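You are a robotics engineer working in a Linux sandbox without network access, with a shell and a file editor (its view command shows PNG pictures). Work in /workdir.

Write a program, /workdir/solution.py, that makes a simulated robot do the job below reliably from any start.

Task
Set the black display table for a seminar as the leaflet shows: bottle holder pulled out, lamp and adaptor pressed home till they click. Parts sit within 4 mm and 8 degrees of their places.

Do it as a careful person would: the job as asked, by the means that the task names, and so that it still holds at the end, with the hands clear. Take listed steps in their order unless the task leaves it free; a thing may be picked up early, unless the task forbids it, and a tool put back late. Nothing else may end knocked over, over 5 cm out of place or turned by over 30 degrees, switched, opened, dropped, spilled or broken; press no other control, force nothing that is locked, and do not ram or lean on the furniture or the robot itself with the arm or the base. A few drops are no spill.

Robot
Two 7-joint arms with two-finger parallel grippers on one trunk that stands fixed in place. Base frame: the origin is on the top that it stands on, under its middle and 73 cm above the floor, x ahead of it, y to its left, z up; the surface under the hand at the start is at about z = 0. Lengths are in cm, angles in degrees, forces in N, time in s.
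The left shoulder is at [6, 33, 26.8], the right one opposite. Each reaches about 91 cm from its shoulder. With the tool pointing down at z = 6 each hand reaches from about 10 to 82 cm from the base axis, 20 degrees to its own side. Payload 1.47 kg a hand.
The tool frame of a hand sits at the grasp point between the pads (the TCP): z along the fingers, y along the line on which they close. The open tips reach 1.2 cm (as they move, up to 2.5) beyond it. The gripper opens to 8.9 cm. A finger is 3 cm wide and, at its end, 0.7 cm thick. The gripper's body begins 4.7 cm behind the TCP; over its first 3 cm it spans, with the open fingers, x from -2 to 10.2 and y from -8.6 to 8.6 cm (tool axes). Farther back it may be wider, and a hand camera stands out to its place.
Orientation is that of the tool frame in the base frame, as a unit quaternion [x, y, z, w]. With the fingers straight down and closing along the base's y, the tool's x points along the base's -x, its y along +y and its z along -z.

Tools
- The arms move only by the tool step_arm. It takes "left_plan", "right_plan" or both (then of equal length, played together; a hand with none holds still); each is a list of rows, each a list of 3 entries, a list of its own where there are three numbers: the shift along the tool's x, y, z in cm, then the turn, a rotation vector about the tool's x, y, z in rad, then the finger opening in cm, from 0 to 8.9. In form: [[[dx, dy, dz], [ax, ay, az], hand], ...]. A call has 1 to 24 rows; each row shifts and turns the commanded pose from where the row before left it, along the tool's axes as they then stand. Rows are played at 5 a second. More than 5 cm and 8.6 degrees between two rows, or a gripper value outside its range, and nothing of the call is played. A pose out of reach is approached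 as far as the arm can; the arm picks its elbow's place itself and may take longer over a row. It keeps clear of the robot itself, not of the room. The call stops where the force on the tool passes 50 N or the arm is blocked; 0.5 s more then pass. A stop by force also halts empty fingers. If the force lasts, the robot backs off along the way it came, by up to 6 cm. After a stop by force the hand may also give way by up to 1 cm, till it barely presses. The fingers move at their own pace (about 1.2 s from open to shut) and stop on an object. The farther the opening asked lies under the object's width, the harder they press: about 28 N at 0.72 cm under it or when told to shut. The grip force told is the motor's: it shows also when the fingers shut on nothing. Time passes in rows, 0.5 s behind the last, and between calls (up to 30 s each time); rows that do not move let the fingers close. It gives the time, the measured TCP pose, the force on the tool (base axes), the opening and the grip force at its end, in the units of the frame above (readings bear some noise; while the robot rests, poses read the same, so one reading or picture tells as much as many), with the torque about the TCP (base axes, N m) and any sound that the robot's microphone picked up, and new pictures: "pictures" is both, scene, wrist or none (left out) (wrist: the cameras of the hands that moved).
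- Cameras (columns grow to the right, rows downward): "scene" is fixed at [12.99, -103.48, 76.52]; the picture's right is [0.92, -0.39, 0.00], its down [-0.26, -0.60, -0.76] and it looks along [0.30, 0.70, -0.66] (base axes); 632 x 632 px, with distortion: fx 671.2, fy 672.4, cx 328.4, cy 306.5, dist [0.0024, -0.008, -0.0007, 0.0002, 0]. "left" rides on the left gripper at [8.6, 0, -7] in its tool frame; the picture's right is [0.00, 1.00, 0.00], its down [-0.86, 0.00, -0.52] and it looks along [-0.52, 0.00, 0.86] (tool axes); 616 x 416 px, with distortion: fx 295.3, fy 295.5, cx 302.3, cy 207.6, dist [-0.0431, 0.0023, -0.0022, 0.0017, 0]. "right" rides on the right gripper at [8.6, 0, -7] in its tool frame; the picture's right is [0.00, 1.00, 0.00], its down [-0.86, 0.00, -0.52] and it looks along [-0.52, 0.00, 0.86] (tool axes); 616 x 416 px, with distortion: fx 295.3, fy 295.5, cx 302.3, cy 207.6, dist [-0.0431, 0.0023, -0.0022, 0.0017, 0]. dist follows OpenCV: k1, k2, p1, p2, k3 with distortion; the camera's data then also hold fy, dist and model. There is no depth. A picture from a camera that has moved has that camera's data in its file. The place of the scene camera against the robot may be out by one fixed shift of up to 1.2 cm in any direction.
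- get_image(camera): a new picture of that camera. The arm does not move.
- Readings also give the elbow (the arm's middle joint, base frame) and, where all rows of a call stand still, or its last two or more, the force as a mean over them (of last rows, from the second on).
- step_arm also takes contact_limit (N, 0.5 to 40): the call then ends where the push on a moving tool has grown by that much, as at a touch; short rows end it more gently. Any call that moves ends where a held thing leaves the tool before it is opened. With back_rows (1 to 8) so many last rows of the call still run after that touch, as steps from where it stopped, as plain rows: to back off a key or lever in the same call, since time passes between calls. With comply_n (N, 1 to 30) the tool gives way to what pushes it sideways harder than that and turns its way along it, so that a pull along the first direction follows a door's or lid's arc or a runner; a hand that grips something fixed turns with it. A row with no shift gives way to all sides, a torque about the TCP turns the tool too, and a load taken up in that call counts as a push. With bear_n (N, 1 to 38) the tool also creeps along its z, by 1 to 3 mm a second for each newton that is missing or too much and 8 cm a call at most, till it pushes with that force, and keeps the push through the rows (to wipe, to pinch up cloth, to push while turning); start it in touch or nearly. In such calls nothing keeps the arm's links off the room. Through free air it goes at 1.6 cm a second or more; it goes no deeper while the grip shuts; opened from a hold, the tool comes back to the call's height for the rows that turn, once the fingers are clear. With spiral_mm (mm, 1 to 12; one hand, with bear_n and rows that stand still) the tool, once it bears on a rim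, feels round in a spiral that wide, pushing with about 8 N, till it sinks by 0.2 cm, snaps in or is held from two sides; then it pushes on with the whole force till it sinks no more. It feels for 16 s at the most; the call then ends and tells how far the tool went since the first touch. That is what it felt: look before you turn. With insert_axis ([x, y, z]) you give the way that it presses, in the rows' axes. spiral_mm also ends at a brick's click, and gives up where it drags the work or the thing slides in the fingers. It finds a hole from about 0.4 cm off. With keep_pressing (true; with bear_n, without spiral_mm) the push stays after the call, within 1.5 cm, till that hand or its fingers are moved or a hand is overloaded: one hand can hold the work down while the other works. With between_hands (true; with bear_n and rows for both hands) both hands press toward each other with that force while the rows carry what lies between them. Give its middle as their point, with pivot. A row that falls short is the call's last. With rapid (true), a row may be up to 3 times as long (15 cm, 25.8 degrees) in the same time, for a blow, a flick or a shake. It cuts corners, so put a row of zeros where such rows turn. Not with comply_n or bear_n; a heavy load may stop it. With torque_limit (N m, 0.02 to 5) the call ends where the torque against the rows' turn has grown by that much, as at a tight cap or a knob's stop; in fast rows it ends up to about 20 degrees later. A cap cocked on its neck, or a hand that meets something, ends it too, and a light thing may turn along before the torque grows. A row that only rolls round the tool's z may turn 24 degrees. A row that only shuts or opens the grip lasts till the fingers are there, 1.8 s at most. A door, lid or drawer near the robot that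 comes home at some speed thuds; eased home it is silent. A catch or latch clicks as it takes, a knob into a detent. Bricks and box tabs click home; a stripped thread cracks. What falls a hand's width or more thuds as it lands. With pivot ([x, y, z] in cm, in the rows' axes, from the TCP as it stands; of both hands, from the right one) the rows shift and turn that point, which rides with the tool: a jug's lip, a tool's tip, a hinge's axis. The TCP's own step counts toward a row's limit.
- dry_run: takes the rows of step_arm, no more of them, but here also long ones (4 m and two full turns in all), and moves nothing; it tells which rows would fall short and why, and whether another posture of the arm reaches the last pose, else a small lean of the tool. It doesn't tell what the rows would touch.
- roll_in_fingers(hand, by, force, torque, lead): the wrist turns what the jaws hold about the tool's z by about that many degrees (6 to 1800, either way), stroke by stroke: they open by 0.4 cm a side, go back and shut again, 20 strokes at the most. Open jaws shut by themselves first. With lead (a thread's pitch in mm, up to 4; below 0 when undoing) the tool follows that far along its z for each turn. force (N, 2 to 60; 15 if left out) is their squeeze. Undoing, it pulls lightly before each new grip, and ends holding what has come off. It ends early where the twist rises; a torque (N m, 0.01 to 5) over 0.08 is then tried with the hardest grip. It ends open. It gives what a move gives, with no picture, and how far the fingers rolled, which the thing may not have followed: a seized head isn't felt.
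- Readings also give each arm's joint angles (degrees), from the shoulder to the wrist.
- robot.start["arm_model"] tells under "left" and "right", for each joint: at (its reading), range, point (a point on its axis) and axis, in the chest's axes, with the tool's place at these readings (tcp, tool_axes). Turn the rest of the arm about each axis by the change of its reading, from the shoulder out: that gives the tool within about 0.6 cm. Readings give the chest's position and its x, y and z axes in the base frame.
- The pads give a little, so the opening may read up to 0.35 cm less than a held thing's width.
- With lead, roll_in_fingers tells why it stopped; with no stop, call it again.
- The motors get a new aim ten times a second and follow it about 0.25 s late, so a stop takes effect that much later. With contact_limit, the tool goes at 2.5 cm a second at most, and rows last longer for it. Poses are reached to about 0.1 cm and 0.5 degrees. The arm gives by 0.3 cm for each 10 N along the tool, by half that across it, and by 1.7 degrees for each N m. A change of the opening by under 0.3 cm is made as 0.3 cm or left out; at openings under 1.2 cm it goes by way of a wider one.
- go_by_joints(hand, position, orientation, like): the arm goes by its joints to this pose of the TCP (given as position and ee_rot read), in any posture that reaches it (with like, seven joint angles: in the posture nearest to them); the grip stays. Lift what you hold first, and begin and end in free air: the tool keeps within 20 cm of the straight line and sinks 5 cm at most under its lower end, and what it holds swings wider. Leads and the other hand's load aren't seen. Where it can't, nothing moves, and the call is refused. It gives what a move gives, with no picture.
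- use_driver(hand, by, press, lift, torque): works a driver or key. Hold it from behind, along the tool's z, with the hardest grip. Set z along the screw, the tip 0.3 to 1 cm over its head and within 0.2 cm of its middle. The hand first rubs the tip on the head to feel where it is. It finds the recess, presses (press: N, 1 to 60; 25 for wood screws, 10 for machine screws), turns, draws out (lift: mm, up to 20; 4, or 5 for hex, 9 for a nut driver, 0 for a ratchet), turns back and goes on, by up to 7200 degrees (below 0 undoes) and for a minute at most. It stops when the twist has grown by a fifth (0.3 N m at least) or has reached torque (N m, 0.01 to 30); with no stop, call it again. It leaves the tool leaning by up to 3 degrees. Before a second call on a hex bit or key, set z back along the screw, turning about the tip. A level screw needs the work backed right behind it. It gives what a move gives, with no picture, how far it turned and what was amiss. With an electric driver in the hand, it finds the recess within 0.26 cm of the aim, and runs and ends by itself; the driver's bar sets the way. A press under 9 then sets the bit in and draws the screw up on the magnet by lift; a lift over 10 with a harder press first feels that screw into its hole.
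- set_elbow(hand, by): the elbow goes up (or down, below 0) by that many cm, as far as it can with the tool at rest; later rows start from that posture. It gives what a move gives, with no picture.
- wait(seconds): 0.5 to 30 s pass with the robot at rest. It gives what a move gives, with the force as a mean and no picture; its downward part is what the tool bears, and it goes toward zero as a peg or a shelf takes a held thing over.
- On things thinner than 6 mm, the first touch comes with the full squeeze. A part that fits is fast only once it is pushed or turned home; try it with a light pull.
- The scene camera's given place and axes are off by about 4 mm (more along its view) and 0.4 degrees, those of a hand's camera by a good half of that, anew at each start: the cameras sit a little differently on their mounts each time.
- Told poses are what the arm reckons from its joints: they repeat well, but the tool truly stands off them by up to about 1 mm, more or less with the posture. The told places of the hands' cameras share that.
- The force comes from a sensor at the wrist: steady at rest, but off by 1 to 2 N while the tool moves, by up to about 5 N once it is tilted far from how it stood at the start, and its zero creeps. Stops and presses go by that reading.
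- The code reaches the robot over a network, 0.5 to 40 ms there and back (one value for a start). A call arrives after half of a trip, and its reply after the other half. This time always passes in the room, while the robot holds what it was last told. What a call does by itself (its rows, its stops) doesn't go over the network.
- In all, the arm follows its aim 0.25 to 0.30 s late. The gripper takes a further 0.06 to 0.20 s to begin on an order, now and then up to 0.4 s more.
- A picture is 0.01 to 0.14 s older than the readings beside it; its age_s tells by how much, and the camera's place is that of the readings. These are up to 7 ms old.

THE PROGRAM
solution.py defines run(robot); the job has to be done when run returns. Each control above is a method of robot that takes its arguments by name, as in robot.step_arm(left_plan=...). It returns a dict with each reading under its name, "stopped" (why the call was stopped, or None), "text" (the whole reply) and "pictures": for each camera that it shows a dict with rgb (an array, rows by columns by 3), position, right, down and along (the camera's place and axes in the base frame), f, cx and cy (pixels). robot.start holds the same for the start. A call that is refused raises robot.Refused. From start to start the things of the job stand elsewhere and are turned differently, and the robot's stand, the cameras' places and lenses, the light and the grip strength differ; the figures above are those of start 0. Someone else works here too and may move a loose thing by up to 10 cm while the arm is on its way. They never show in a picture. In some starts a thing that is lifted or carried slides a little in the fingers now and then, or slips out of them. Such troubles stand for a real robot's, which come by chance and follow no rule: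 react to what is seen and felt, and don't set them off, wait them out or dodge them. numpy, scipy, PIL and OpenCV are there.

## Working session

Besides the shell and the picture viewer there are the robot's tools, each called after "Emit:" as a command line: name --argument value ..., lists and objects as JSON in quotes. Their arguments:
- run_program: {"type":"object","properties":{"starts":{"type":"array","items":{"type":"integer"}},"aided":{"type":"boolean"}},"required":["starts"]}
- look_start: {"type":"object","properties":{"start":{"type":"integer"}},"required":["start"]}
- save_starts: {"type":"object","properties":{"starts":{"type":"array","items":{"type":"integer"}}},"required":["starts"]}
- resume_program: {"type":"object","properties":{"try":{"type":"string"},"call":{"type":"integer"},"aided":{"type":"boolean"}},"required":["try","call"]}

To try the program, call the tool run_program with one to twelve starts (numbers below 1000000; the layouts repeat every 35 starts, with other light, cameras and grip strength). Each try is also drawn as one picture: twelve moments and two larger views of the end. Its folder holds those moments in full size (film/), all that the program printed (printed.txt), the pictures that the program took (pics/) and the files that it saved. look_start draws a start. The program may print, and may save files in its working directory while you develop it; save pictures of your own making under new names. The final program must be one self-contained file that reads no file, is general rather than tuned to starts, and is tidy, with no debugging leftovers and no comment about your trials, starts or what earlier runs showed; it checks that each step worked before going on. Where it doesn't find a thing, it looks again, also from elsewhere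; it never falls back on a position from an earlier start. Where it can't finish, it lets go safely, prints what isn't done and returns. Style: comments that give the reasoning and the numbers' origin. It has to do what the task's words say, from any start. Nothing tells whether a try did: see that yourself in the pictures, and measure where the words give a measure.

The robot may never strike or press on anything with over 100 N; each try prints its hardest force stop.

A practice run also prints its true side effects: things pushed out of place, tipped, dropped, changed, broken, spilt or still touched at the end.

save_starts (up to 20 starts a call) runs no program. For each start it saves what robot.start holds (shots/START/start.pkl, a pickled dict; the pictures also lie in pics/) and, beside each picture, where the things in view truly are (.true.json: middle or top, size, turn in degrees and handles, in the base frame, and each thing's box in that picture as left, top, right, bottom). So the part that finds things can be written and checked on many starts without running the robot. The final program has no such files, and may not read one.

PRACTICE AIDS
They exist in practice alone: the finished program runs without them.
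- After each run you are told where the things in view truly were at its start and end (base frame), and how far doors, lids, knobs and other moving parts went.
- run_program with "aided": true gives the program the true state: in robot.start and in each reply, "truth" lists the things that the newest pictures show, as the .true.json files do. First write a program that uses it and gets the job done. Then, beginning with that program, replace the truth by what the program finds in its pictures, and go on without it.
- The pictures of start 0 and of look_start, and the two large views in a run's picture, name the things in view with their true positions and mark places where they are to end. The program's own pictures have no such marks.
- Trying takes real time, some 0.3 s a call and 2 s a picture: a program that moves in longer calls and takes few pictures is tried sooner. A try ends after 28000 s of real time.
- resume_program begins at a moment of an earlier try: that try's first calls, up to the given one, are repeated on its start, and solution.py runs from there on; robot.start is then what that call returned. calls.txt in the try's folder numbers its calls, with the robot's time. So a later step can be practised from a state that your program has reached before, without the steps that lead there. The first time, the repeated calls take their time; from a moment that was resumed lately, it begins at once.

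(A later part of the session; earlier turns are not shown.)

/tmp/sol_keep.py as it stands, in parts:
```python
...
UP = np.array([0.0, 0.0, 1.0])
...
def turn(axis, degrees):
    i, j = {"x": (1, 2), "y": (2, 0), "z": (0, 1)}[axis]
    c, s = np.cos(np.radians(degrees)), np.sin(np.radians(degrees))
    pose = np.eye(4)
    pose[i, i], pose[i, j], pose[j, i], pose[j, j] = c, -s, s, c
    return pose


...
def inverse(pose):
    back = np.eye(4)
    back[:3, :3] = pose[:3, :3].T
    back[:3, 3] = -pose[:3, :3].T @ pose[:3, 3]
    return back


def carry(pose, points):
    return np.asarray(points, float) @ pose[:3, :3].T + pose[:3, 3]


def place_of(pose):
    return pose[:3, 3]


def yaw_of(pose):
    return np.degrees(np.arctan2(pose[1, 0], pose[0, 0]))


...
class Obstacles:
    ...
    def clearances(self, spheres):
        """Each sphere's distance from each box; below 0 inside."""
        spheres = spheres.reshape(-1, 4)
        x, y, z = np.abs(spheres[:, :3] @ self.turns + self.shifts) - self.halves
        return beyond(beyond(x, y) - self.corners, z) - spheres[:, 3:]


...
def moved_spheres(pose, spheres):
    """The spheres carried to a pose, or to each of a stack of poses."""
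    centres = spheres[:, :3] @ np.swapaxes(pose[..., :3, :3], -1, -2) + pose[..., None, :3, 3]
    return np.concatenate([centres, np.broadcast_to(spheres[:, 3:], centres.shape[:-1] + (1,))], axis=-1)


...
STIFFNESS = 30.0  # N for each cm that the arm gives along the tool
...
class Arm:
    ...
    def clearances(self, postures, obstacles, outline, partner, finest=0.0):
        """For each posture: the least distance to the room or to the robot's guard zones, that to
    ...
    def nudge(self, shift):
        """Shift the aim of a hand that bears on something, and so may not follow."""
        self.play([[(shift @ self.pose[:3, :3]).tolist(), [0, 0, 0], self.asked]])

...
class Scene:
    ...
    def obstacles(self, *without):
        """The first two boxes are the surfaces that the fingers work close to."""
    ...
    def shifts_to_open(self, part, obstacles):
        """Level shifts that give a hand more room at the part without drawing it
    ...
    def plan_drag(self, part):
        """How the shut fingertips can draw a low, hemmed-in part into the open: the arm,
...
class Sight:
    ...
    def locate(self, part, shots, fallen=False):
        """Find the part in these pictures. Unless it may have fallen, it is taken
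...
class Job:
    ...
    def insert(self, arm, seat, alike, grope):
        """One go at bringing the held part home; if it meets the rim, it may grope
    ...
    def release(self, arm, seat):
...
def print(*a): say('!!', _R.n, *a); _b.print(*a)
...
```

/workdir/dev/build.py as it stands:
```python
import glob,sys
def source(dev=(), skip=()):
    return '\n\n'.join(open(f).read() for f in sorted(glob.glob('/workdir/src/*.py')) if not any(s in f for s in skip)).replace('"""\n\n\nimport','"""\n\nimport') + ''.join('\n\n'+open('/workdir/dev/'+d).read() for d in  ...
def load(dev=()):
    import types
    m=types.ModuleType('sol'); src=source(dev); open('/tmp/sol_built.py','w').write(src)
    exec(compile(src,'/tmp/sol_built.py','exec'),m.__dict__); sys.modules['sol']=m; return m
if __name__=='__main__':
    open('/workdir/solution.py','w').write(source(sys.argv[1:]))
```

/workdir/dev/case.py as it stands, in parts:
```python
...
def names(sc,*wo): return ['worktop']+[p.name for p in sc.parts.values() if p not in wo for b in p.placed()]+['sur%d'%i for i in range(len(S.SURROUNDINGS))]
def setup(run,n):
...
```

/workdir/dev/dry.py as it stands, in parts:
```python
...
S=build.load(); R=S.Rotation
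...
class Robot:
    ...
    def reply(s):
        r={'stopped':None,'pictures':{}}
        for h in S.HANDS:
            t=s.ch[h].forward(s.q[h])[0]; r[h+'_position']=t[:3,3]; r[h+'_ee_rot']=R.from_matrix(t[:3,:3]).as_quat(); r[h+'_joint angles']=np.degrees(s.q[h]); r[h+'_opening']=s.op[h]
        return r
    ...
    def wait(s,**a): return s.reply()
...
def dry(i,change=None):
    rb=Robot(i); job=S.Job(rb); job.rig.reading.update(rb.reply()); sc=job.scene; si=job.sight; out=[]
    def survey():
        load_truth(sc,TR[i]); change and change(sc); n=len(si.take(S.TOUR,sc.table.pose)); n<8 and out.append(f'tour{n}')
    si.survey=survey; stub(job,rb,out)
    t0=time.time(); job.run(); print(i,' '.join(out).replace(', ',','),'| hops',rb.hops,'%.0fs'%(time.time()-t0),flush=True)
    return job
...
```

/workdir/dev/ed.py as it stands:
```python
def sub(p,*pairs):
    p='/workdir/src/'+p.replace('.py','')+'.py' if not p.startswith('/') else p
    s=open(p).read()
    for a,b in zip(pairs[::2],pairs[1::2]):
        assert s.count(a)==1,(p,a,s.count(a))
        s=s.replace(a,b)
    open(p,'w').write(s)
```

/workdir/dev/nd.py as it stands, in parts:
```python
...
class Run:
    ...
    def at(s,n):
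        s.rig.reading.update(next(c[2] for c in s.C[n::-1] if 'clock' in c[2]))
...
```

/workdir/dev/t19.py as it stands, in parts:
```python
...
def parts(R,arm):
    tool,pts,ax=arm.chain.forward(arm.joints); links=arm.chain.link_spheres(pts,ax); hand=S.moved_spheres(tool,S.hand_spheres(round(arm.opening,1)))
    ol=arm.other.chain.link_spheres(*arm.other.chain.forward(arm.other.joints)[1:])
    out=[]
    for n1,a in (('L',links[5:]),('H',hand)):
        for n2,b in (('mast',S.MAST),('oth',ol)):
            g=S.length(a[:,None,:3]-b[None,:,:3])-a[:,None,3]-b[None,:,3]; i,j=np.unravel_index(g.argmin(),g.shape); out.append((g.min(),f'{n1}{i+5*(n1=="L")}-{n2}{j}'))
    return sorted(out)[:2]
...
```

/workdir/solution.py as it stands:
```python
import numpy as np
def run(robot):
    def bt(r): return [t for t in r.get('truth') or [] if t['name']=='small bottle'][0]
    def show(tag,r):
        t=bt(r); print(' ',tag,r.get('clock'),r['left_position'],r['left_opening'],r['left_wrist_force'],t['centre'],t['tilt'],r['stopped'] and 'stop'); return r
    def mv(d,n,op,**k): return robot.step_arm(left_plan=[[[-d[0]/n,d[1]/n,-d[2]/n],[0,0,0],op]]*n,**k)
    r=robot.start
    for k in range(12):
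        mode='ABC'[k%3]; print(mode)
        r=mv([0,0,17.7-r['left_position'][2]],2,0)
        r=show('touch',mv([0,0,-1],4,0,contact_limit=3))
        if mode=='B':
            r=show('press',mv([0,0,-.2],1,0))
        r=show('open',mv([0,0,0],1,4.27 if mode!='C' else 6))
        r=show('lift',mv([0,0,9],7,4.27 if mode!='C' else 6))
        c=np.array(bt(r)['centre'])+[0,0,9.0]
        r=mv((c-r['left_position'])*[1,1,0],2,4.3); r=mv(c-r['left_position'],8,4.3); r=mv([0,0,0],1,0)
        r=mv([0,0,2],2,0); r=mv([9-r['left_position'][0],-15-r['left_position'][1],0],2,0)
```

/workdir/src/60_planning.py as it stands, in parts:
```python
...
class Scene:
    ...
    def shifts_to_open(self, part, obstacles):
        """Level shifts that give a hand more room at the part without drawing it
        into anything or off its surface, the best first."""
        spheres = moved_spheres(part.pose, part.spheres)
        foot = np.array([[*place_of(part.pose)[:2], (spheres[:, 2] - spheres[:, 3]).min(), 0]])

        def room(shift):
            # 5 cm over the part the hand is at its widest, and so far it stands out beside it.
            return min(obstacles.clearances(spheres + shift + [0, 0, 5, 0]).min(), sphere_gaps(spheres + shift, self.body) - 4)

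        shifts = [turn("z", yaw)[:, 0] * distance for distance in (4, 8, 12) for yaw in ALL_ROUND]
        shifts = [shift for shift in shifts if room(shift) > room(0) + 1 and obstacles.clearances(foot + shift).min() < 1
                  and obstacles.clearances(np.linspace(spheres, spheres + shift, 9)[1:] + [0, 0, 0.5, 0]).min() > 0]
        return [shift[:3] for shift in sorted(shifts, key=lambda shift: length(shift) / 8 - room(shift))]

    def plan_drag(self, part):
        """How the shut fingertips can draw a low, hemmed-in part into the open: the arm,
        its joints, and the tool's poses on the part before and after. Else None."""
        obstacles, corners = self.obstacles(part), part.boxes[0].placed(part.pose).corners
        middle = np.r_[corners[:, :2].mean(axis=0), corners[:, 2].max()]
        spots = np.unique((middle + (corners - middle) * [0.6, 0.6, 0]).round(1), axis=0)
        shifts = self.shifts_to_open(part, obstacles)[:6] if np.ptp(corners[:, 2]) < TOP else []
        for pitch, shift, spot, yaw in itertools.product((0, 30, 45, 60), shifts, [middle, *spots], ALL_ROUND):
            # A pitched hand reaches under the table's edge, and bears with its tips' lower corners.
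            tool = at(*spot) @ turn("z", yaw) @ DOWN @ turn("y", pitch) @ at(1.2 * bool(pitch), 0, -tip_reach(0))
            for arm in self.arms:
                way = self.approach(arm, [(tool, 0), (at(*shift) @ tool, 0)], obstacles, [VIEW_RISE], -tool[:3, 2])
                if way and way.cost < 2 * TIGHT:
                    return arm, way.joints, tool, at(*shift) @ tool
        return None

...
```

Emit:
resume_program --try "027_start316" --call 319 --aided true

```text
start 316: the program ran to its end; ended at 622 s after 112 calls; force stops 0; side effects: demo bottle is still touched; picture: runs/030_start316/film.png
truly, at the start (base frame, cm): small bottle middle [19.5, -12.0, 8.3], turned 79.0 degrees; display tablet middle [40.5, -55.2, 8.1], turned -7.0 degrees; phone middle [39.9, -59.9, 8.2], turned -7.0 degrees; board marker middle [47.5, 18.1, 7.1], turned -127.0 degrees; board marker middle [44.0, 13.3, 7.1], turned -127.0 degrees; pen block middle [19.0, -20.3, 2.2], turned -170.0 degrees; lamp post middle [51.2, 7.6, 9.7], turned -127.0 degrees; lamp head middle [22.0, -42.4, 1.0], turned -150.0 degrees; mains adaptor middle [17.1, -31.3, 3.0], turned -43.0 degrees; grey castor wheel middle [18.3, -71.8, 0.9], turned -90.0 degrees; castor body middle [32.4, -77.3, 2.8], turned -90.0 degrees; grey castor wheel middle [18.3, -80.2, 0.9], turned -90.0 degrees; marker board middle [49.4, 12.7, 1.8], turned -127.0 degrees; leaflet middle [58.0, -25.9, 20.0], turned -90.0 degrees; castor stem middle [18.3, -87.5, 2.8], turned -90.0 degrees; body rest middle [33.0, -77.2, 1.5], turned -90.0 degrees
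truly, at the end (base frame, cm): small bottle middle [9.0, -15.0, 10.3], turned 60.0 degrees; display tablet middle [40.5, -55.2, 8.1], turned -7.0 degrees; phone middle [39.9, -59.9, 8.2], turned -7.0 degrees; board marker middle [39.7, -13.5, 11.4], turned -64.0 degrees; board marker middle [39.7, -16.8, 11.4], turned -37.0 degrees; pen block middle [39.6, -15.1, 6.9], turned 90.0 degrees; lamp post middle [39.6, -44.3, 12.7], turned 90.0 degrees; lamp head middle [39.4, -38.7, 20.7], turned -88.0 degrees; mains adaptor middle [40.1, -32.2, 8.3], turned 90.0 degrees; adaptor rest middle [23.9, -27.6, 1.3], turned -90.0 degrees; display table bottle holder middle [35.5, -3.6, 5.0], slid to 0.0 (shut 0.0, open 8.6)
truly, parts that move: display table bottle holder slides from 0 (shut) to 86 (open) mm: 0 at the start, 0 to 0 on the way, 0 at the end

  touch 511.9 [8.95, -14.94, 17.25] 3.07 [0.0, -0.6, -2.2] [8.9, -14.9, 8.3] 0 stop
  open 513.0 [8.95, -14.98, 17.28] 4.33 [-0.1, -0.7, 0.1] [8.9, -14.8, 8.3] 0 None
  lift 515.0 [8.99, -14.99, 26.3] 4.33 [0.0, -0.4, 0.0] [8.9, -14.8, 8.3] 0 None
B
  touch 523.7 [9.1, -14.98, 17.31] 3.07 [0.0, -0.6, -2.6] [9.1, -15.0, 8.3] 0 stop
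  press 524.5 [9.07, -15.13, 17.31] 3.07 [0.6, -0.2, 1.8] [9.1, -15.1, 8.3] 0 None
  open 526.1 [9.06, -15.1, 17.32] 4.25 [0.2, -0.6, 0.2] [9.1, -15.1, 8.3] 0 None
  lift 528.1 [9.01, -15.04, 26.17] 4.25 [0.0, -0.6, -0.1] [9.1, -15.1, 8.3] 0 None
C
  touch 536.9 [9.0, -14.97, 17.29] 3.07 [0.0, -0.5, -2.6] [9.0, -15.0, 8.3] 0 stop
  open 538.5 [9.0, -14.97, 17.29] 6.03 [0.0, -0.6, 0.1] [9.0, -15.4, 8.3] 0 None
  lift 540.5 [8.99, -14.99, 26.28] 6.03 [0.0, -0.3, 0.0] [9.0, -15.4, 8.3] 0 None
A
  touch 549.7 [9.07, -15.06, 17.31] 3.07 [0.2, -0.5, -2.1] [9.1, -15.0, 8.3] 0 stop
  open 550.9 [9.08, -15.07, 17.31] 4.25 [0.0, -0.3, 0.2] [9.1, -15.0, 8.3] 0 None
  lift 552.9 [9.08, -14.99, 26.34] 4.25 [-0.2, -0.3, 0.1] [9.1, -15.0, 8.3] 0 None
B
  touch 561.7 [8.97, -14.99, 17.32] 3.07 [0.0, -0.1, -2.3] [9.0, -15.0, 8.3] 0 stop
  press 562.4 [8.97, -15.02, 17.32] 3.07 [-0.2, 0.8, 2.2] [9.0, -15.0, 8.3] 0 None
  open 564.0 [8.97, -14.97, 17.32] 4.25 [-0.1, -0.2, 0.2] [9.0, -15.0, 8.3] 0 None
  lift 566.0 [9.0, -14.98, 26.12] 4.25 [0.1, -0.1, 0.3] [9.0, -15.0, 8.3] 0 None
C
  touch 574.6 [9.09, -15.06, 17.34] 3.07 [-0.3, -0.6, -2.1] [9.0, -15.0, 8.3] 0 stop
  open 575.8 [9.09, -15.06, 17.34] 6.03 [0.3, -0.2, 0.4] [9.0, -15.0, 8.3] 0 None
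  lift 577.7 [8.97, -15.01, 26.37] 6.03 [-0.1, -0.5, -0.1] [9.0, -15.0, 8.3] 0 None
A
  touch 586.8 [9.03, -15.05, 17.32] 3.07 [0.0, -0.3, -2.2] [9.1, -15.0, 8.3] 0 stop
  open 588.1 [9.04, -15.06, 17.32] 4.25 [-0.1, -0.4, 0.4] [9.1, -15.0, 8.3] 0 None
  lift 590.1 [9.03, -15.01, 26.34] 4.25 [0.1, -0.4, 0.1] [9.1, -15.0, 8.3] 0 None
B
  touch 599.0 [9.03, -15.0, 17.3] 3.07 [-0.2, -0.2, -1.7] [9.0, -15.0, 8.3] 0 stop
  press 599.8 [9.03, -15.04, 17.3] 3.07 [-0.3, 0.0, 2.2] [9.0, -15.0, 8.3] 0 None
  open 601.6 [9.03, -15.02, 17.32] 4.22 [-0.1, -0.4, 0.5] [9.0, -15.1, 8.3] 0 None
  lift 603.6 [9.09, -15.04, 26.2] 4.22 [-0.1, -0.4, 0.3] [9.0, -15.1, 8.3] 0 None
C
  touch 612.3 [8.96, -15.04, 17.27] 3.07 [-0.1, -0.3, -2.4] [8.9, -15.0, 8.3] 0 stop
  open 613.5 [8.96, -15.09, 17.32] 6.03 [0.1, -1.0, 0.6] [8.9, -16.6, 8.3] 0 None
  lift 615.4 [8.97, -15.07, 26.25] 5.99 [0.0, -0.3, 0.0] [8.9, -16.6, 8.3] 0 None
```

```bash
cd /workdir; export OMP_NUM_THREADS=1 OPENBLAS_NUM_THREADS=1; cp /tmp/sol_keep.py solution.py; python3 - <<'E'
import sys; sys.path.insert(0,'dev')
from ed import sub
sub('80_job','''    def release(self, arm, seat):
        part, arm.held''','''    def release(self, arm, seat):
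        if not seat.depth:
            # Till the surface bears the part's weight, 3 N at the most, it may follow a finger aside.
            arm.nudge(-4.5 / STIFFNESS * UP)
        part, arm.held''')
E
cd dev; python3 case.py 027_start333 148 why
```

```text
found (array([14.01, 10.54,  7.4 ]), array([0., 1., 0.]), 5) true (array([14.07, 10.63,  7.4 ]), 5.0, 90) table at [ 29.65 -22.06  -0.  ] 8s
plan None detour None 8s
drag None 8s
shift [0. 0. 0.]
   leaflet pen block 38 mincost 1.0
   leaflet 33 mincost 2.0
   leaflet table 10 mincost 5.5
   table leaflet 9 mincost 7.0
```

View /workdir/v/a.png

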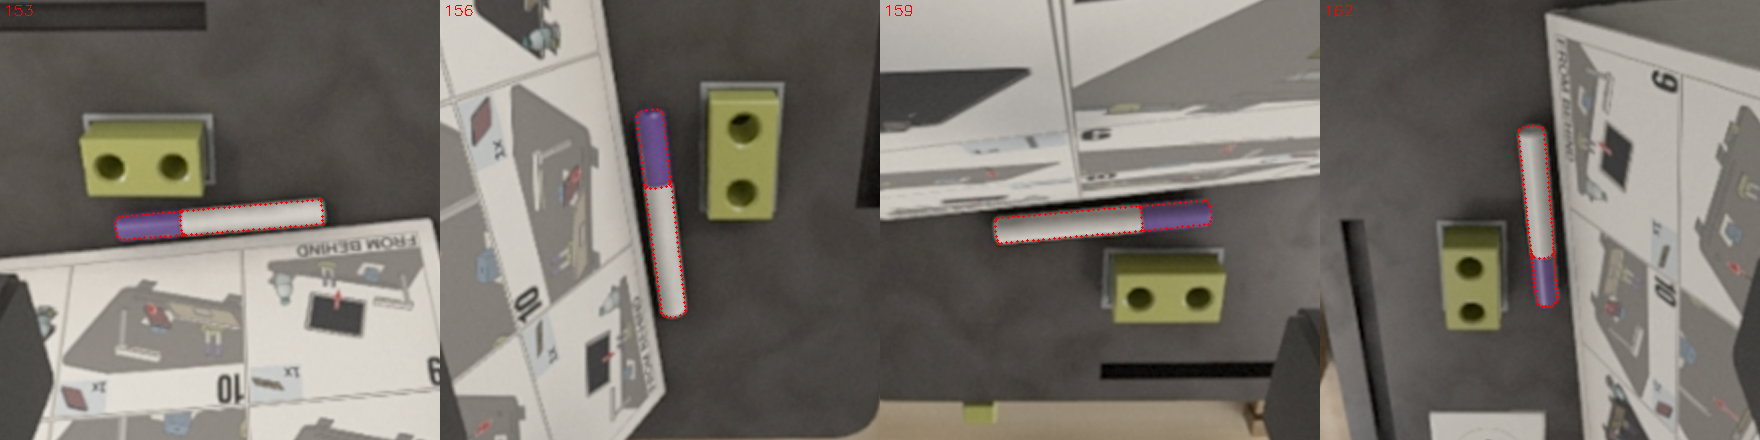

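```bash
cd /workdir/dev; export OMP_NUM_THREADS=1 OPENBLAS_NUM_THREADS=1; cat fall.py; cat dry.py; cat > /tmp/m.py <<'E'
import sys; sys.path.insert(0,'/workdir/dev')
from case import *
R,sc,part,shots=setup('027_start333',148); R.si.locate(part,shots,True)
ob=sc.obstacles(part); sp=S.moved_spheres(part.pose,part.spheres); N=names(sc,part)
print('leaflet',S.carry(S.inverse(sc.table.pose),S.place_of(sc.parts['leaflet'].pose)),S.yaw_of(sc.parts['leaflet'].pose))
room=lambda s:ob.clearances(sp+s+[0,0,5,0]).min()
print(room(0))
for yaw in range(60,300,15):
    o=[]
    for d in (4,8,12):
        s=S.turn('z',yaw)[:,0]*d; c=ob.clearances(np.linspace(sp,sp+s,9)[1:]+[0,0,.5,0]).min(0)
        o+=['%.1f %.1f %s |'%(room(s),c.min(),N[c.argmin()])]
    print(yaw,*o)
E
python3 /tmp/m.py
```

```text
"""fall.py part n seed : dry recovery from made-up fallen poses"""
from dry import *
import dry as D
name=sys.argv[1]; N=int(sys.argv[2]); seed=int(sys.argv[3]) if len(sys.argv)>3 else 0
only=[int(a) for a in sys.argv[4:]]
for k in range(seed,seed+N):
    rng=np.random.default_rng(k); i=int(rng.choice([j for j in range(35) if j!=20]))
    rb=Robot(i); job=S.Job(rb); job.rig.reading.update(rb.reply()); sc=job.scene; out=[]
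    try: load_truth(sc,TR[i])
    except KeyError: continue
    D.stub(job,rb,out)
    for h in S.HANDS: rb.q[h]=job.rig.arms[h].parked.copy()
    job.rig.reading.update(rb.reply())
    for n,seat in sc.seats.items():
        if seat.base.name=='bottle holder': seat.base.pose=sc.table.pose@S.at(-S.HOLDER_TRAVEL,S.HOLDER_Y)
        if n==name: break
        seat.part.pose=seat.rest; seat.clicked=True
    part=seat.part; src=S.place_of(part.pose).copy(); dst=S.place_of(seat.pose)
    if S.STAND in part.floors: part.stand=part.pose
    ob=sc.obstacles(part); body=np.vstack([S.MAST]+[a.spheres()[:5] for a in sc.arms])
    cands=[j for j,s in enumerate(part.stances) if s.level<3.5 and (not only or j in only)]
    while True:
        j=int(rng.choice(cands)); st=part.stances[j]; u=rng.choice([0,rng.random()]); xy=(src+(dst-src)*u)[:2]+rng.normal(0,7,2)
        loc=S.carry(S.inverse(sc.table.pose),[*xy,0]); z=S.TOP if loc[0]>1 and abs(loc[1])<26 else 0
        P=S.flat(*xy,rng.uniform(0,360),z+st.level)@st.turned; sp=S.moved_spheres(P,part.spheres)
        if xy[0]>0 and ob.clearances(sp).min()>-0.02 and S.sphere_gaps(sp,body)>0: break
    part.pose=P; t0=time.time()
    try: job.install(seat); ok='OK'
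    except S.Trouble as e: ok='FAIL '+str(e)
    print(k,'L%d'%i,'st',j,'base',S.place_of(P).round().astype(int).tolist(),'tab',loc[:2].round().astype(int).tolist(),'yaw',round(S.yaw_of(P)),'|',' '.join(o for o in out if o[0]!='^').replace(', ',','),ok[:40],'%.0fs'%(time.time()-t0),flush=True)
"""dry.py layouts... : the whole job's planning on a kinematic stand-in, with true places and no pictures"""
import sys,time,pickle; sys.path.insert(0,'/workdir/dev')
import build,numpy as np
S=build.load(); R=S.Rotation
TR=pickle.load(open('/workdir/dev/truths.pkl','rb'))
NAMES={'pen block':'pen block','adaptor':'mains adaptor','lamp post':'lamp post','lamp head':'lamp head','bottle':'small bottle','tablet':'display tablet','phone':'phone','marker board':'marker board','device block':'device block','adaptor rest':'adaptor rest'}
def load_truth(sc,things):
    by={}
    for t in things[::-1]:
        if t['name']=='board marker':
            m=by.setdefault('markers',[])
            if all(S.length(np.array(t['centre'])-o['centre'])>1 for o in m) and t['centre'][2]<8: m.append(t)
        else: by[t['name']]=t
    P=sc.parts; tp=lambda t:S.flat(*t['centre'][:2],t['yaw'],t['centre'][2])@S.turn('x',90*(t['tilt']>45))
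    h=by['display table bottle holder']['centre']; P['table'].pose=S.flat(h[0]-5.8,h[1]-S.HOLDER_Y,0); P['bottle holder'].pose=P['table'].pose@S.at(0,S.HOLDER_Y)
    lf=min((t for t in things if t['name']=='leaflet'),key=lambda t:abs(t['centre'][1]-P['table'].pose[1,3]),default=None); P['leaflet'].pose=S.flat(*lf['centre'][:2],lf['yaw']+90)@S.at(-9.65) if lf and abs(lf['centre'][1]-P['table'].pose[1,3])<15 else P['table'].pose@S.at(18)
    for k,v in NAMES.items():
        if v in by: P[k].pose=tp(by[v])
    if P['device block'].pose is not None: P['device block'].pose=P['device block'].pose@S.turn('z',90)
    for k,t in zip(('first marker','second marker'),by['markers']): P[k].pose=tp(t)
    if P['bottle'].pose is None: P['bottle'].pose=P['table'].pose@S.at(-18,24,8.3)
class Robot:
    class Refused(Exception): pass
    def __init__(s,i):
        s.start=pickle.load(open(f'/workdir/shots/{i}/start.pkl','rb')); s.ch={h:S.Chain(s.start,h) for h in S.HANDS}
        s.q={h:np.radians(s.start[h+'_joint angles']) for h in S.HANDS}; s.op={h:8.9 for h in S.HANDS}; s.hops=0; s.floor=0
    def reply(s):
        r={'stopped':None,'pictures':{}}
        for h in S.HANDS:
            t=s.ch[h].forward(s.q[h])[0]; r[h+'_position']=t[:3,3]; r[h+'_ee_rot']=R.from_matrix(t[:3,:3]).as_quat(); r[h+'_joint angles']=np.degrees(s.q[h]); r[h+'_opening']=s.op[h]
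        return r
    def go_by_joints(s,hand,position,orientation,like): s.q[hand]=np.radians(like); s.hops+=1; return s.reply()
    def step_arm(s,**a):
        h='left' if 'left_plan' in a else 'right'; t=s.ch[h].forward(s.q[h])[0]
        for sh,rv,op in a[h+'_plan']:
            t=t@S.twist([*sh,*rv]); q=next((q for k in (1,.8,.5,0) if (q:=s.ch[h].follow(t,s.q[h]*[1,1,k,1,1,1,1])) is not None and np.abs(q-s.q[h]).max()<1),None); s.op[h]=max(op,s.floor if op==0 else 0)
            if q is not None and s.ch[h].room(q)>1: s.q[h]=q
        return s.reply()
    def wait(s,**a): return s.reply()
def stub(job,rb,out):
    sc=job.scene; si=job.sight
    S.Arm.look=lambda arm:None
    si.check=lambda *a:True; si.settle_hold=lambda *a:None; si.missing=lambda *a:[]; si.place_stands=lambda:None
    def search(parts,*a,**k):
        if parts: si.take(S.TOUR[:1],sc.table.pose)
    si.search=search
    def confirm(seat,arm):
        if seat.leans and not si.take([S.View(S.HANDS,S.place_of(seat.part.pose),0,30)]): out.append('noview')
        return True
    si.confirm=confirm
    clamp=job.clamp
    def clamp2(arm,part,grip): rb.floor=grip.width; clamp(arm,part,grip)
    job.clamp=clamp2
    def insert(arm,seat,alike,grope):
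        arm.slide(seat.pose@alike@S.inverse(arm.hold)); seat.clicked=True
        if seat is not sc.seats[seat.part.name]: out.append('->%s'%S.place_of(seat.pose).round().astype(int).tolist())
        return True
    job.insert=insert
    if not hasattr(S.Arm,'hop0'): S.Arm.hop0=S.Arm.hop
    def hop(arm,joints):
        if arm.held:
            T=arm.chain.forward(np.linspace(arm.joints,joints,8))[0]; sp=S.moved_spheres(T@arm.hold,arm.held.spheres); z=(sp[...,2]-sp[...,3]).min(axis=1).max()
            if out[-1][0]=='^': z=max(z,float(out.pop()[1:]))
            out.append('^%.0f'%z)
        S.Arm.hop0(arm,joints)
    S.Arm.hop=hop
    ci=job.close_in
    def close_in(plan,part): out.append('%s:%s%.1f'%(part.name.split()[-1][:4],plan.arm.hand[0],plan.cost)); return ci(plan,part)
    job.close_in=close_in
    S.print=lambda *a:out.append('!!'+' '.join(a).replace('Trouble: ',''))
def dry(i,change=None):
    rb=Robot(i); job=S.Job(rb); job.rig.reading.update(rb.reply()); sc=job.scene; si=job.sight; out=[]
    def survey():
        load_truth(sc,TR[i]); change and change(sc); n=len(si.take(S.TOUR,sc.table.pose)); n<8 and out.append(f'tour{n}')
    si.survey=survey; stub(job,rb,out)
    t0=time.time(); job.run(); print(i,' '.join(out).replace(', ',','),'| hops',rb.hops,'%.0fs'%(time.time()-t0),flush=True)
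    return job
if __name__=='__main__':
    for i in map(int,sys.argv[1:]):
        try: dry(i)
        except KeyError as e: print(i,'incomplete',e)
leaflet [16.52  1.79 -0.  ] 6.56035905267518
3.14769478787744
60 1.0 -1.0 leaflet | -1.1 -1.0 leaflet | 0.6 -1.2 leaflet |
75 1.8 -0.2 leaflet | 0.6 -1.2 leaflet | -0.7 -1.2 leaflet |
90 2.7 0.5 table | 2.4 0.3 leaflet | 2.0 -0.0 leaflet |
105 3.0 0.5 table | 4.0 0.5 table | 4.8 0.5 table |
120 2.6 0.2 pen block | 3.4 -0.3 pen block | 5.0 -0.0 pen block |
135 2.5 -0.7 pen block | 2.7 -1.3 pen block | 5.0 -1.0 pen block |
150 2.5 -1.4 pen block | 2.6 -2.0 pen block | 4.9 -1.7 pen block |
165 2.5 -1.8 pen block | 2.9 -1.9 pen block | 4.8 -2.0 pen block |
180 2.5 -2.0 pen block | 3.1 -2.0 pen block | 4.9 -2.0 pen block |
195 2.5 -1.9 pen block | 3.0 -1.9 pen block | 5.0 -2.0 pen block |
210 2.5 -1.7 pen block | 2.8 -2.0 pen block | 5.0 -2.0 pen block |
225 2.5 -1.2 pen block | 2.5 -2.0 pen block | 3.8 -2.0 pen block |
240 2.5 -0.5 pen block | 2.5 -2.0 pen block | 2.7 -2.0 pen block |
255 2.7 0.5 pen block | 2.5 -0.8 pen block | 2.6 -1.5 pen block |
270 3.1 0.5 table | 3.1 0.5 table | 3.1 0.5 table |
285 2.6 0.5 table | 2.1 0.1 leaflet | 1.6 -0.5 leaflet |
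```

```bash
cd /workdir/dev; export OMP_NUM_THREADS=1 OPENBLAS_NUM_THREADS=1; python3 - <<'E'
from ed import sub
sub('60_planning','for distance in (4, 8, 12) for yaw in ALL_ROUND]','for distance in (4, 8, 12) for yaw in range(0, 360, 10)]',
 'shifts = self.shifts_to_open(part, obstacles)[:6] if','shifts = self.shifts_to_open(part, obstacles)[:24:3] if')
sub('/workdir/dev/dry.py','''    job.insert=insert
''','''    job.insert=insert
    def drag(part):
        f=sc.plan_drag(part)
        if f: sc.go(f[0],f[1],0); part.pose=S.at(*S.place_of(f[3])-S.place_of(f[2]))@part.pose; out.append('DRAG%s'%(S.place_of(f[3])-S.place_of(f[2])).round().astype(int)[:2].tolist())
        return bool(f)
    job.drag=drag
''',"    def wait(s,**a): return s.reply()","    def wait(s,**a): return s.reply()")
E
python3 case.py 027_start333 148; (python3 fall.py "first marker" 40 0 > /tmp/f0.txt 2>&1 &  python3 fall.py "lamp post" 40 100 > /tmp/f1.txt 2>&1; wait); grep -c OK /tmp/f0.txt /tmp/f1.txt; grep -hE "FAIL|DRAG|Error" /tmp/f0.txt /tmp/f1.txt | cut -c1-170
```

```text
found (array([14.01, 10.54,  7.4 ]), array([0., 1., 0.]), 5) true (array([14.07, 10.63,  7.4 ]), 5.0, 90) table at [ 29.65 -22.06  -0.  ] 8s
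plan None detour None 8s
drag ('left', array([14.01, 10.54, 10.53]), array([ 0.,  0., -1.]), array([-4.1 , 11.28,  0.  ])) 8s
/tmp/f0.txt:37
/tmp/f1.txt:35
2 L29 st 1 base [24, 15, 1] tab [-1, 12] yaw -144 | DRAG[-7,4] mark:r6.8 ->[33,22,7] mark:l4.1 OK 9s
6 L15 st 1 base [52, 27, 1] tab [22, 29] yaw -54 | DRAG[9,8] mark:l1.0 OK 3s
10 L27 st 1 base [33, 22, 1] tab [9, 29] yaw -175 | DRAG[-4,7] mark:r4.5 OK 3s
15 L32 st 1 base [30, -28, 1] tab [0, 4] yaw -154 |  FAIL no hand gets at the first marker 0s
22 L27 st 1 base [31, 22, 1] tab [6, 29] yaw 165 | DRAG[-4,7] mark:r1.6 OK 3s
26 L30 st 1 base [39, 25, 1] tab [9, 27] yaw 63 |  FAIL no hand gets at the first marker 0s
33 L30 st 1 base [35, 31, 1] tab [5, 33] yaw -171 | DRAG[-12,-2] mark:r1.0 OK 1s
35 L3 st 1 base [46, 1, 1] tab [22, 33] yaw -89 | DRAG[8,0] FAIL no hand gets at the first marker 1s
102 L15 st 1 base [58, 28, 1] tab [28, 30] yaw -113 | DRAG[4,1] post:l5.9 OK 2s
111 L16 st 1 base [52, 29, 1] tab [22, 31] yaw -84 |  FAIL no hand gets at the lamp post 0s
112 L6 st 1 base [30, -18, 1] tab [0, -16] yaw -6 | DRAG[-4,0] FAIL no hand gets at the lamp post 1s
113 L9 st 1 base [43, -53, 1] tab [13, -27] yaw -105 |  FAIL no hand gets at the lamp post 0s
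114 L5 st 1 base [45, 26, 1] tab [15, 28] yaw -141 | DRAG[-10,6] post:l7.0 OK 4s
123 L0 st 1 base [51, -1, 1] tab [21, 31] yaw -40 | DRAG[6,5] post:r4.0 OK 6s
129 L18 st 1 base [42, 10, 1] tab [13, 32] yaw 103 | DRAG[12,2] post:l2.1 ->[48,15,10] post:r1.5 OK 6s
130 L25 st 1 base [60, 27, 1] tab [30, 29] yaw -78 | DRAG[3,3] FAIL no hand gets at the lamp post 1s
134 L27 st 1 base [46, 25, 1] tab [22, 32] yaw 124 | DRAG[7,4] post:l2.0 ->[9,-9,1] post:l2.7 OK 9s
135 L16 st 1 base [31, 28, 1] tab [2, 30] yaw 93 | DRAG[-2,3] post:l2.7 OK 2s
136 L34 st 1 base [64, 10, 1] tab [34, 32] yaw -69 |  FAIL no hand gets at the lamp post 0s
```

```bash
cd /workdir; cat dev/build.py dev/drop.py; ls dev; awk '/== first marker/{f=1} f{print; n++} n>16{exit}' runs/027_start333/log.txt | cut -c1-200
```

```text
import glob,sys
def source(dev=(), skip=()):
    return '\n\n'.join(open(f).read() for f in sorted(glob.glob('/workdir/src/*.py')) if not any(s in f for s in skip)).replace('"""\n\n\nimport','"""\n\nimport') + ''.join('\n\n'+open('/workdir/dev/'+d).read() for d in dev)
def load(dev=()):
    import types
    m=types.ModuleType('sol'); src=source(dev); open('/tmp/sol_built.py','w').write(src)
    exec(compile(src,'/tmp/sol_built.py','exec'),m.__dict__); sys.modules['sol']=m; return m
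if __name__=='__main__':
    open('/workdir/solution.py','w').write(source(sys.argv[1:]))
# ---- development only: open the fingers once for each chosen part, to practise the recovery
DROP = globals().get('DROP') or list(NAMES)
_dropped = set(); _rng = None; _when = {}
def _drop(arm, moving=None):
    part = arm.held; _dropped.add(part.name); z = place_of(arm.pose @ arm.hold)
    if moving is None: arm.grip(arm.width + 0.8)
    else: arm.play([[(arm.pose[:3, :3].T @ moving).tolist(), [0, 0, 0], o] for o in (0, arm.width + 0.8, arm.width + 0.8)]); arm.asked = arm.width + 0.8
    arm.rig.call('wait', seconds=1.5); arm.grip(0)
    _R.get_image(camera='scene'); ts = [t for t in _R.last if t['name'] == NAMES[part.name]]; tb = inverse(_job.scene.table.pose)
    say('DROPPED', part.name, _R.n, 'from', np.round(carry(tb, z)).tolist(), 'to', [(np.round(carry(tb, t['centre']), 1).tolist(), t['yaw'], t['tilt']) for t in ts])
    if arm.is_empty: raise Trouble(f'the {part.name} was let fall')
def _due(arm, phase):
    global _rng
    _rng = _rng or np.random.default_rng(int(_R.start['pictures']['scene']['rgb'].astype(int).sum()) + globals().get('SEED', 0))
    if not arm.held or arm.held.name not in DROP or arm.held.name in _dropped: return False
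    return _when.setdefault(arm.held.name, str(_rng.choice(['lift', 'way']))) == phase
_wrap(Job, 'lift', lambda r, s, arm: _due(arm, 'lift') and _drop(arm))
_travel = Arm.travel
def _travel_drop(arm, goal, obstacles):
    if _due(arm, 'way'):
        way = [arm.joints] + (arm.route(goal, obstacles) or [goal]); u = _rng.uniform(0.1, 0.95) * (len(way) - 1); k = int(u)
        mid = way[k] + (u - k) * (way[k + 1] - way[k])
        for node in way[1:k + 1] + [mid]: _travel(arm, node, obstacles)
        _drop(arm)
    _travel(arm, goal, obstacles)
Arm.travel = _travel_drop
# give up a step sooner, and go on with the others
_skip = set(); _to_do = Job.to_do; _attempt = Job.attempt; _said = []
def _todo(s): return {k: v for k, v in _to_do(s).items() if k not in _skip}
Job.to_do = _todo
class _Enough(Exception): pass
_print = print
def print(*a):
    _print(*a); _said.append(a[0])
    if ('no hand gets' in a[0] or 'not to be seen' in a[0]) and not any(arm.held for arm in _job.scene.arms): raise _Enough
def _att(s, step):
    name = next(iter(s.to_do()), None)
    try:
        if _attempt(s, step): return True
    except _Enough: pass
    if step in (s.start, s.inspect): return False
    say('GAVEUP', name); _skip.add(name); s.busy = s.aim = None
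    for p in [p for p in s.scene.loose if p.pose is None]: s.scene.loose.remove(p); _skip.add(f'put the {p.name} in its place')
    if 'block' in name: _skip.update(['put the first marker in its place', 'put the second marker in its place'])
    if 'post' in name: _skip.add('put the lamp head in its place')
    if 'pull' in name: _skip.add('put the bottle in its place')
    return True
Job.attempt = _att
base.py
build.py
cal.py
cal1.pkl
cal1.py
cal2.py
calls.py
case.py
data.py
drop.py
dry.py
ds.py
e1.py
e2.py
e3.py
e4.py
e5.py
e6.py
e7.py
e8.py
ed.py
edge.py
ep.py
fall.py
falls.py
kin.py
log.sh
m_table.py
meas.py
mkres.py
mont.py
nd.py
opt.py
ov.py
plantest.py
rec.py
refine.py
res.py
show.py
spy.py
stub.py
sum.sh
t10.py
t11.py
t12.py
t13.py
t14.py
t15.py
t16.py
t17.py
t18.py
t19.py
t2.py
t20.py
t21.py
t22.py
t23.py
t24.py
t25.py
t26.py
t27.py
t28.py
t29.py
t3.py
t30.py
t31.py
t32.py
t33.py
t34.py
t35.py
t36.py
t37.py
t38.py
t39.py
t4.py
t40.py
t41.py
t42.py
t43.py
t5.py
t6.py
t7.py
t8.py
t9.py
t_find.py
truths.pkl
why.py
== first marker 123 210.0 cpu 36.84
  plan first marker left 0.01 width 1.4 tilt 0.0
  137 check first marker True 0.85/78 err [0.01, -0.08, -0.0] yaw 0.0 tilt 0
  140 check first marker True 0.91/79 err [-0.03, -0.02, -0.0] yaw 0.0 tilt 0
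  145 rest 0.80/78 moved [-0.05, 0.01, 0.0] ang 0.0 err [-0.02, -0.01, -0.0] yaw 0.0 tilt 0
   # 148 go_by_joints 254.2 stopped (left hand): the held thing left the tool; the commanded pose is now the measured one
!! 148 Trouble: the left arm did not arrive: stopped (left hand): the held thing left the tool; the commanded pose is now the measured one
  LETGO first marker True [42.67, -8.69, 25.6]
  162 locate first marker 4 ([14.0, 10.5, 7.4], 'up', [0.0, 1.0, 0.0]) err [-0.07, -0.09, -0.0] yaw 0.0 tilt 90
== first marker 162 270.7 cpu 45.32
  detour first marker None
  DRAG first marker False
!! 162 Trouble: no hand gets at the first marker
  174 locate first marker 4 ([14.0, 10.5, 7.4], 'up', [0.0, 1.0, 0.0]) err [-0.07, -0.08, -0.0] yaw 0.0 tilt 90
== first marker 174 295.3 cpu 52.07
  detour first marker None
  DRAG first marker False
```

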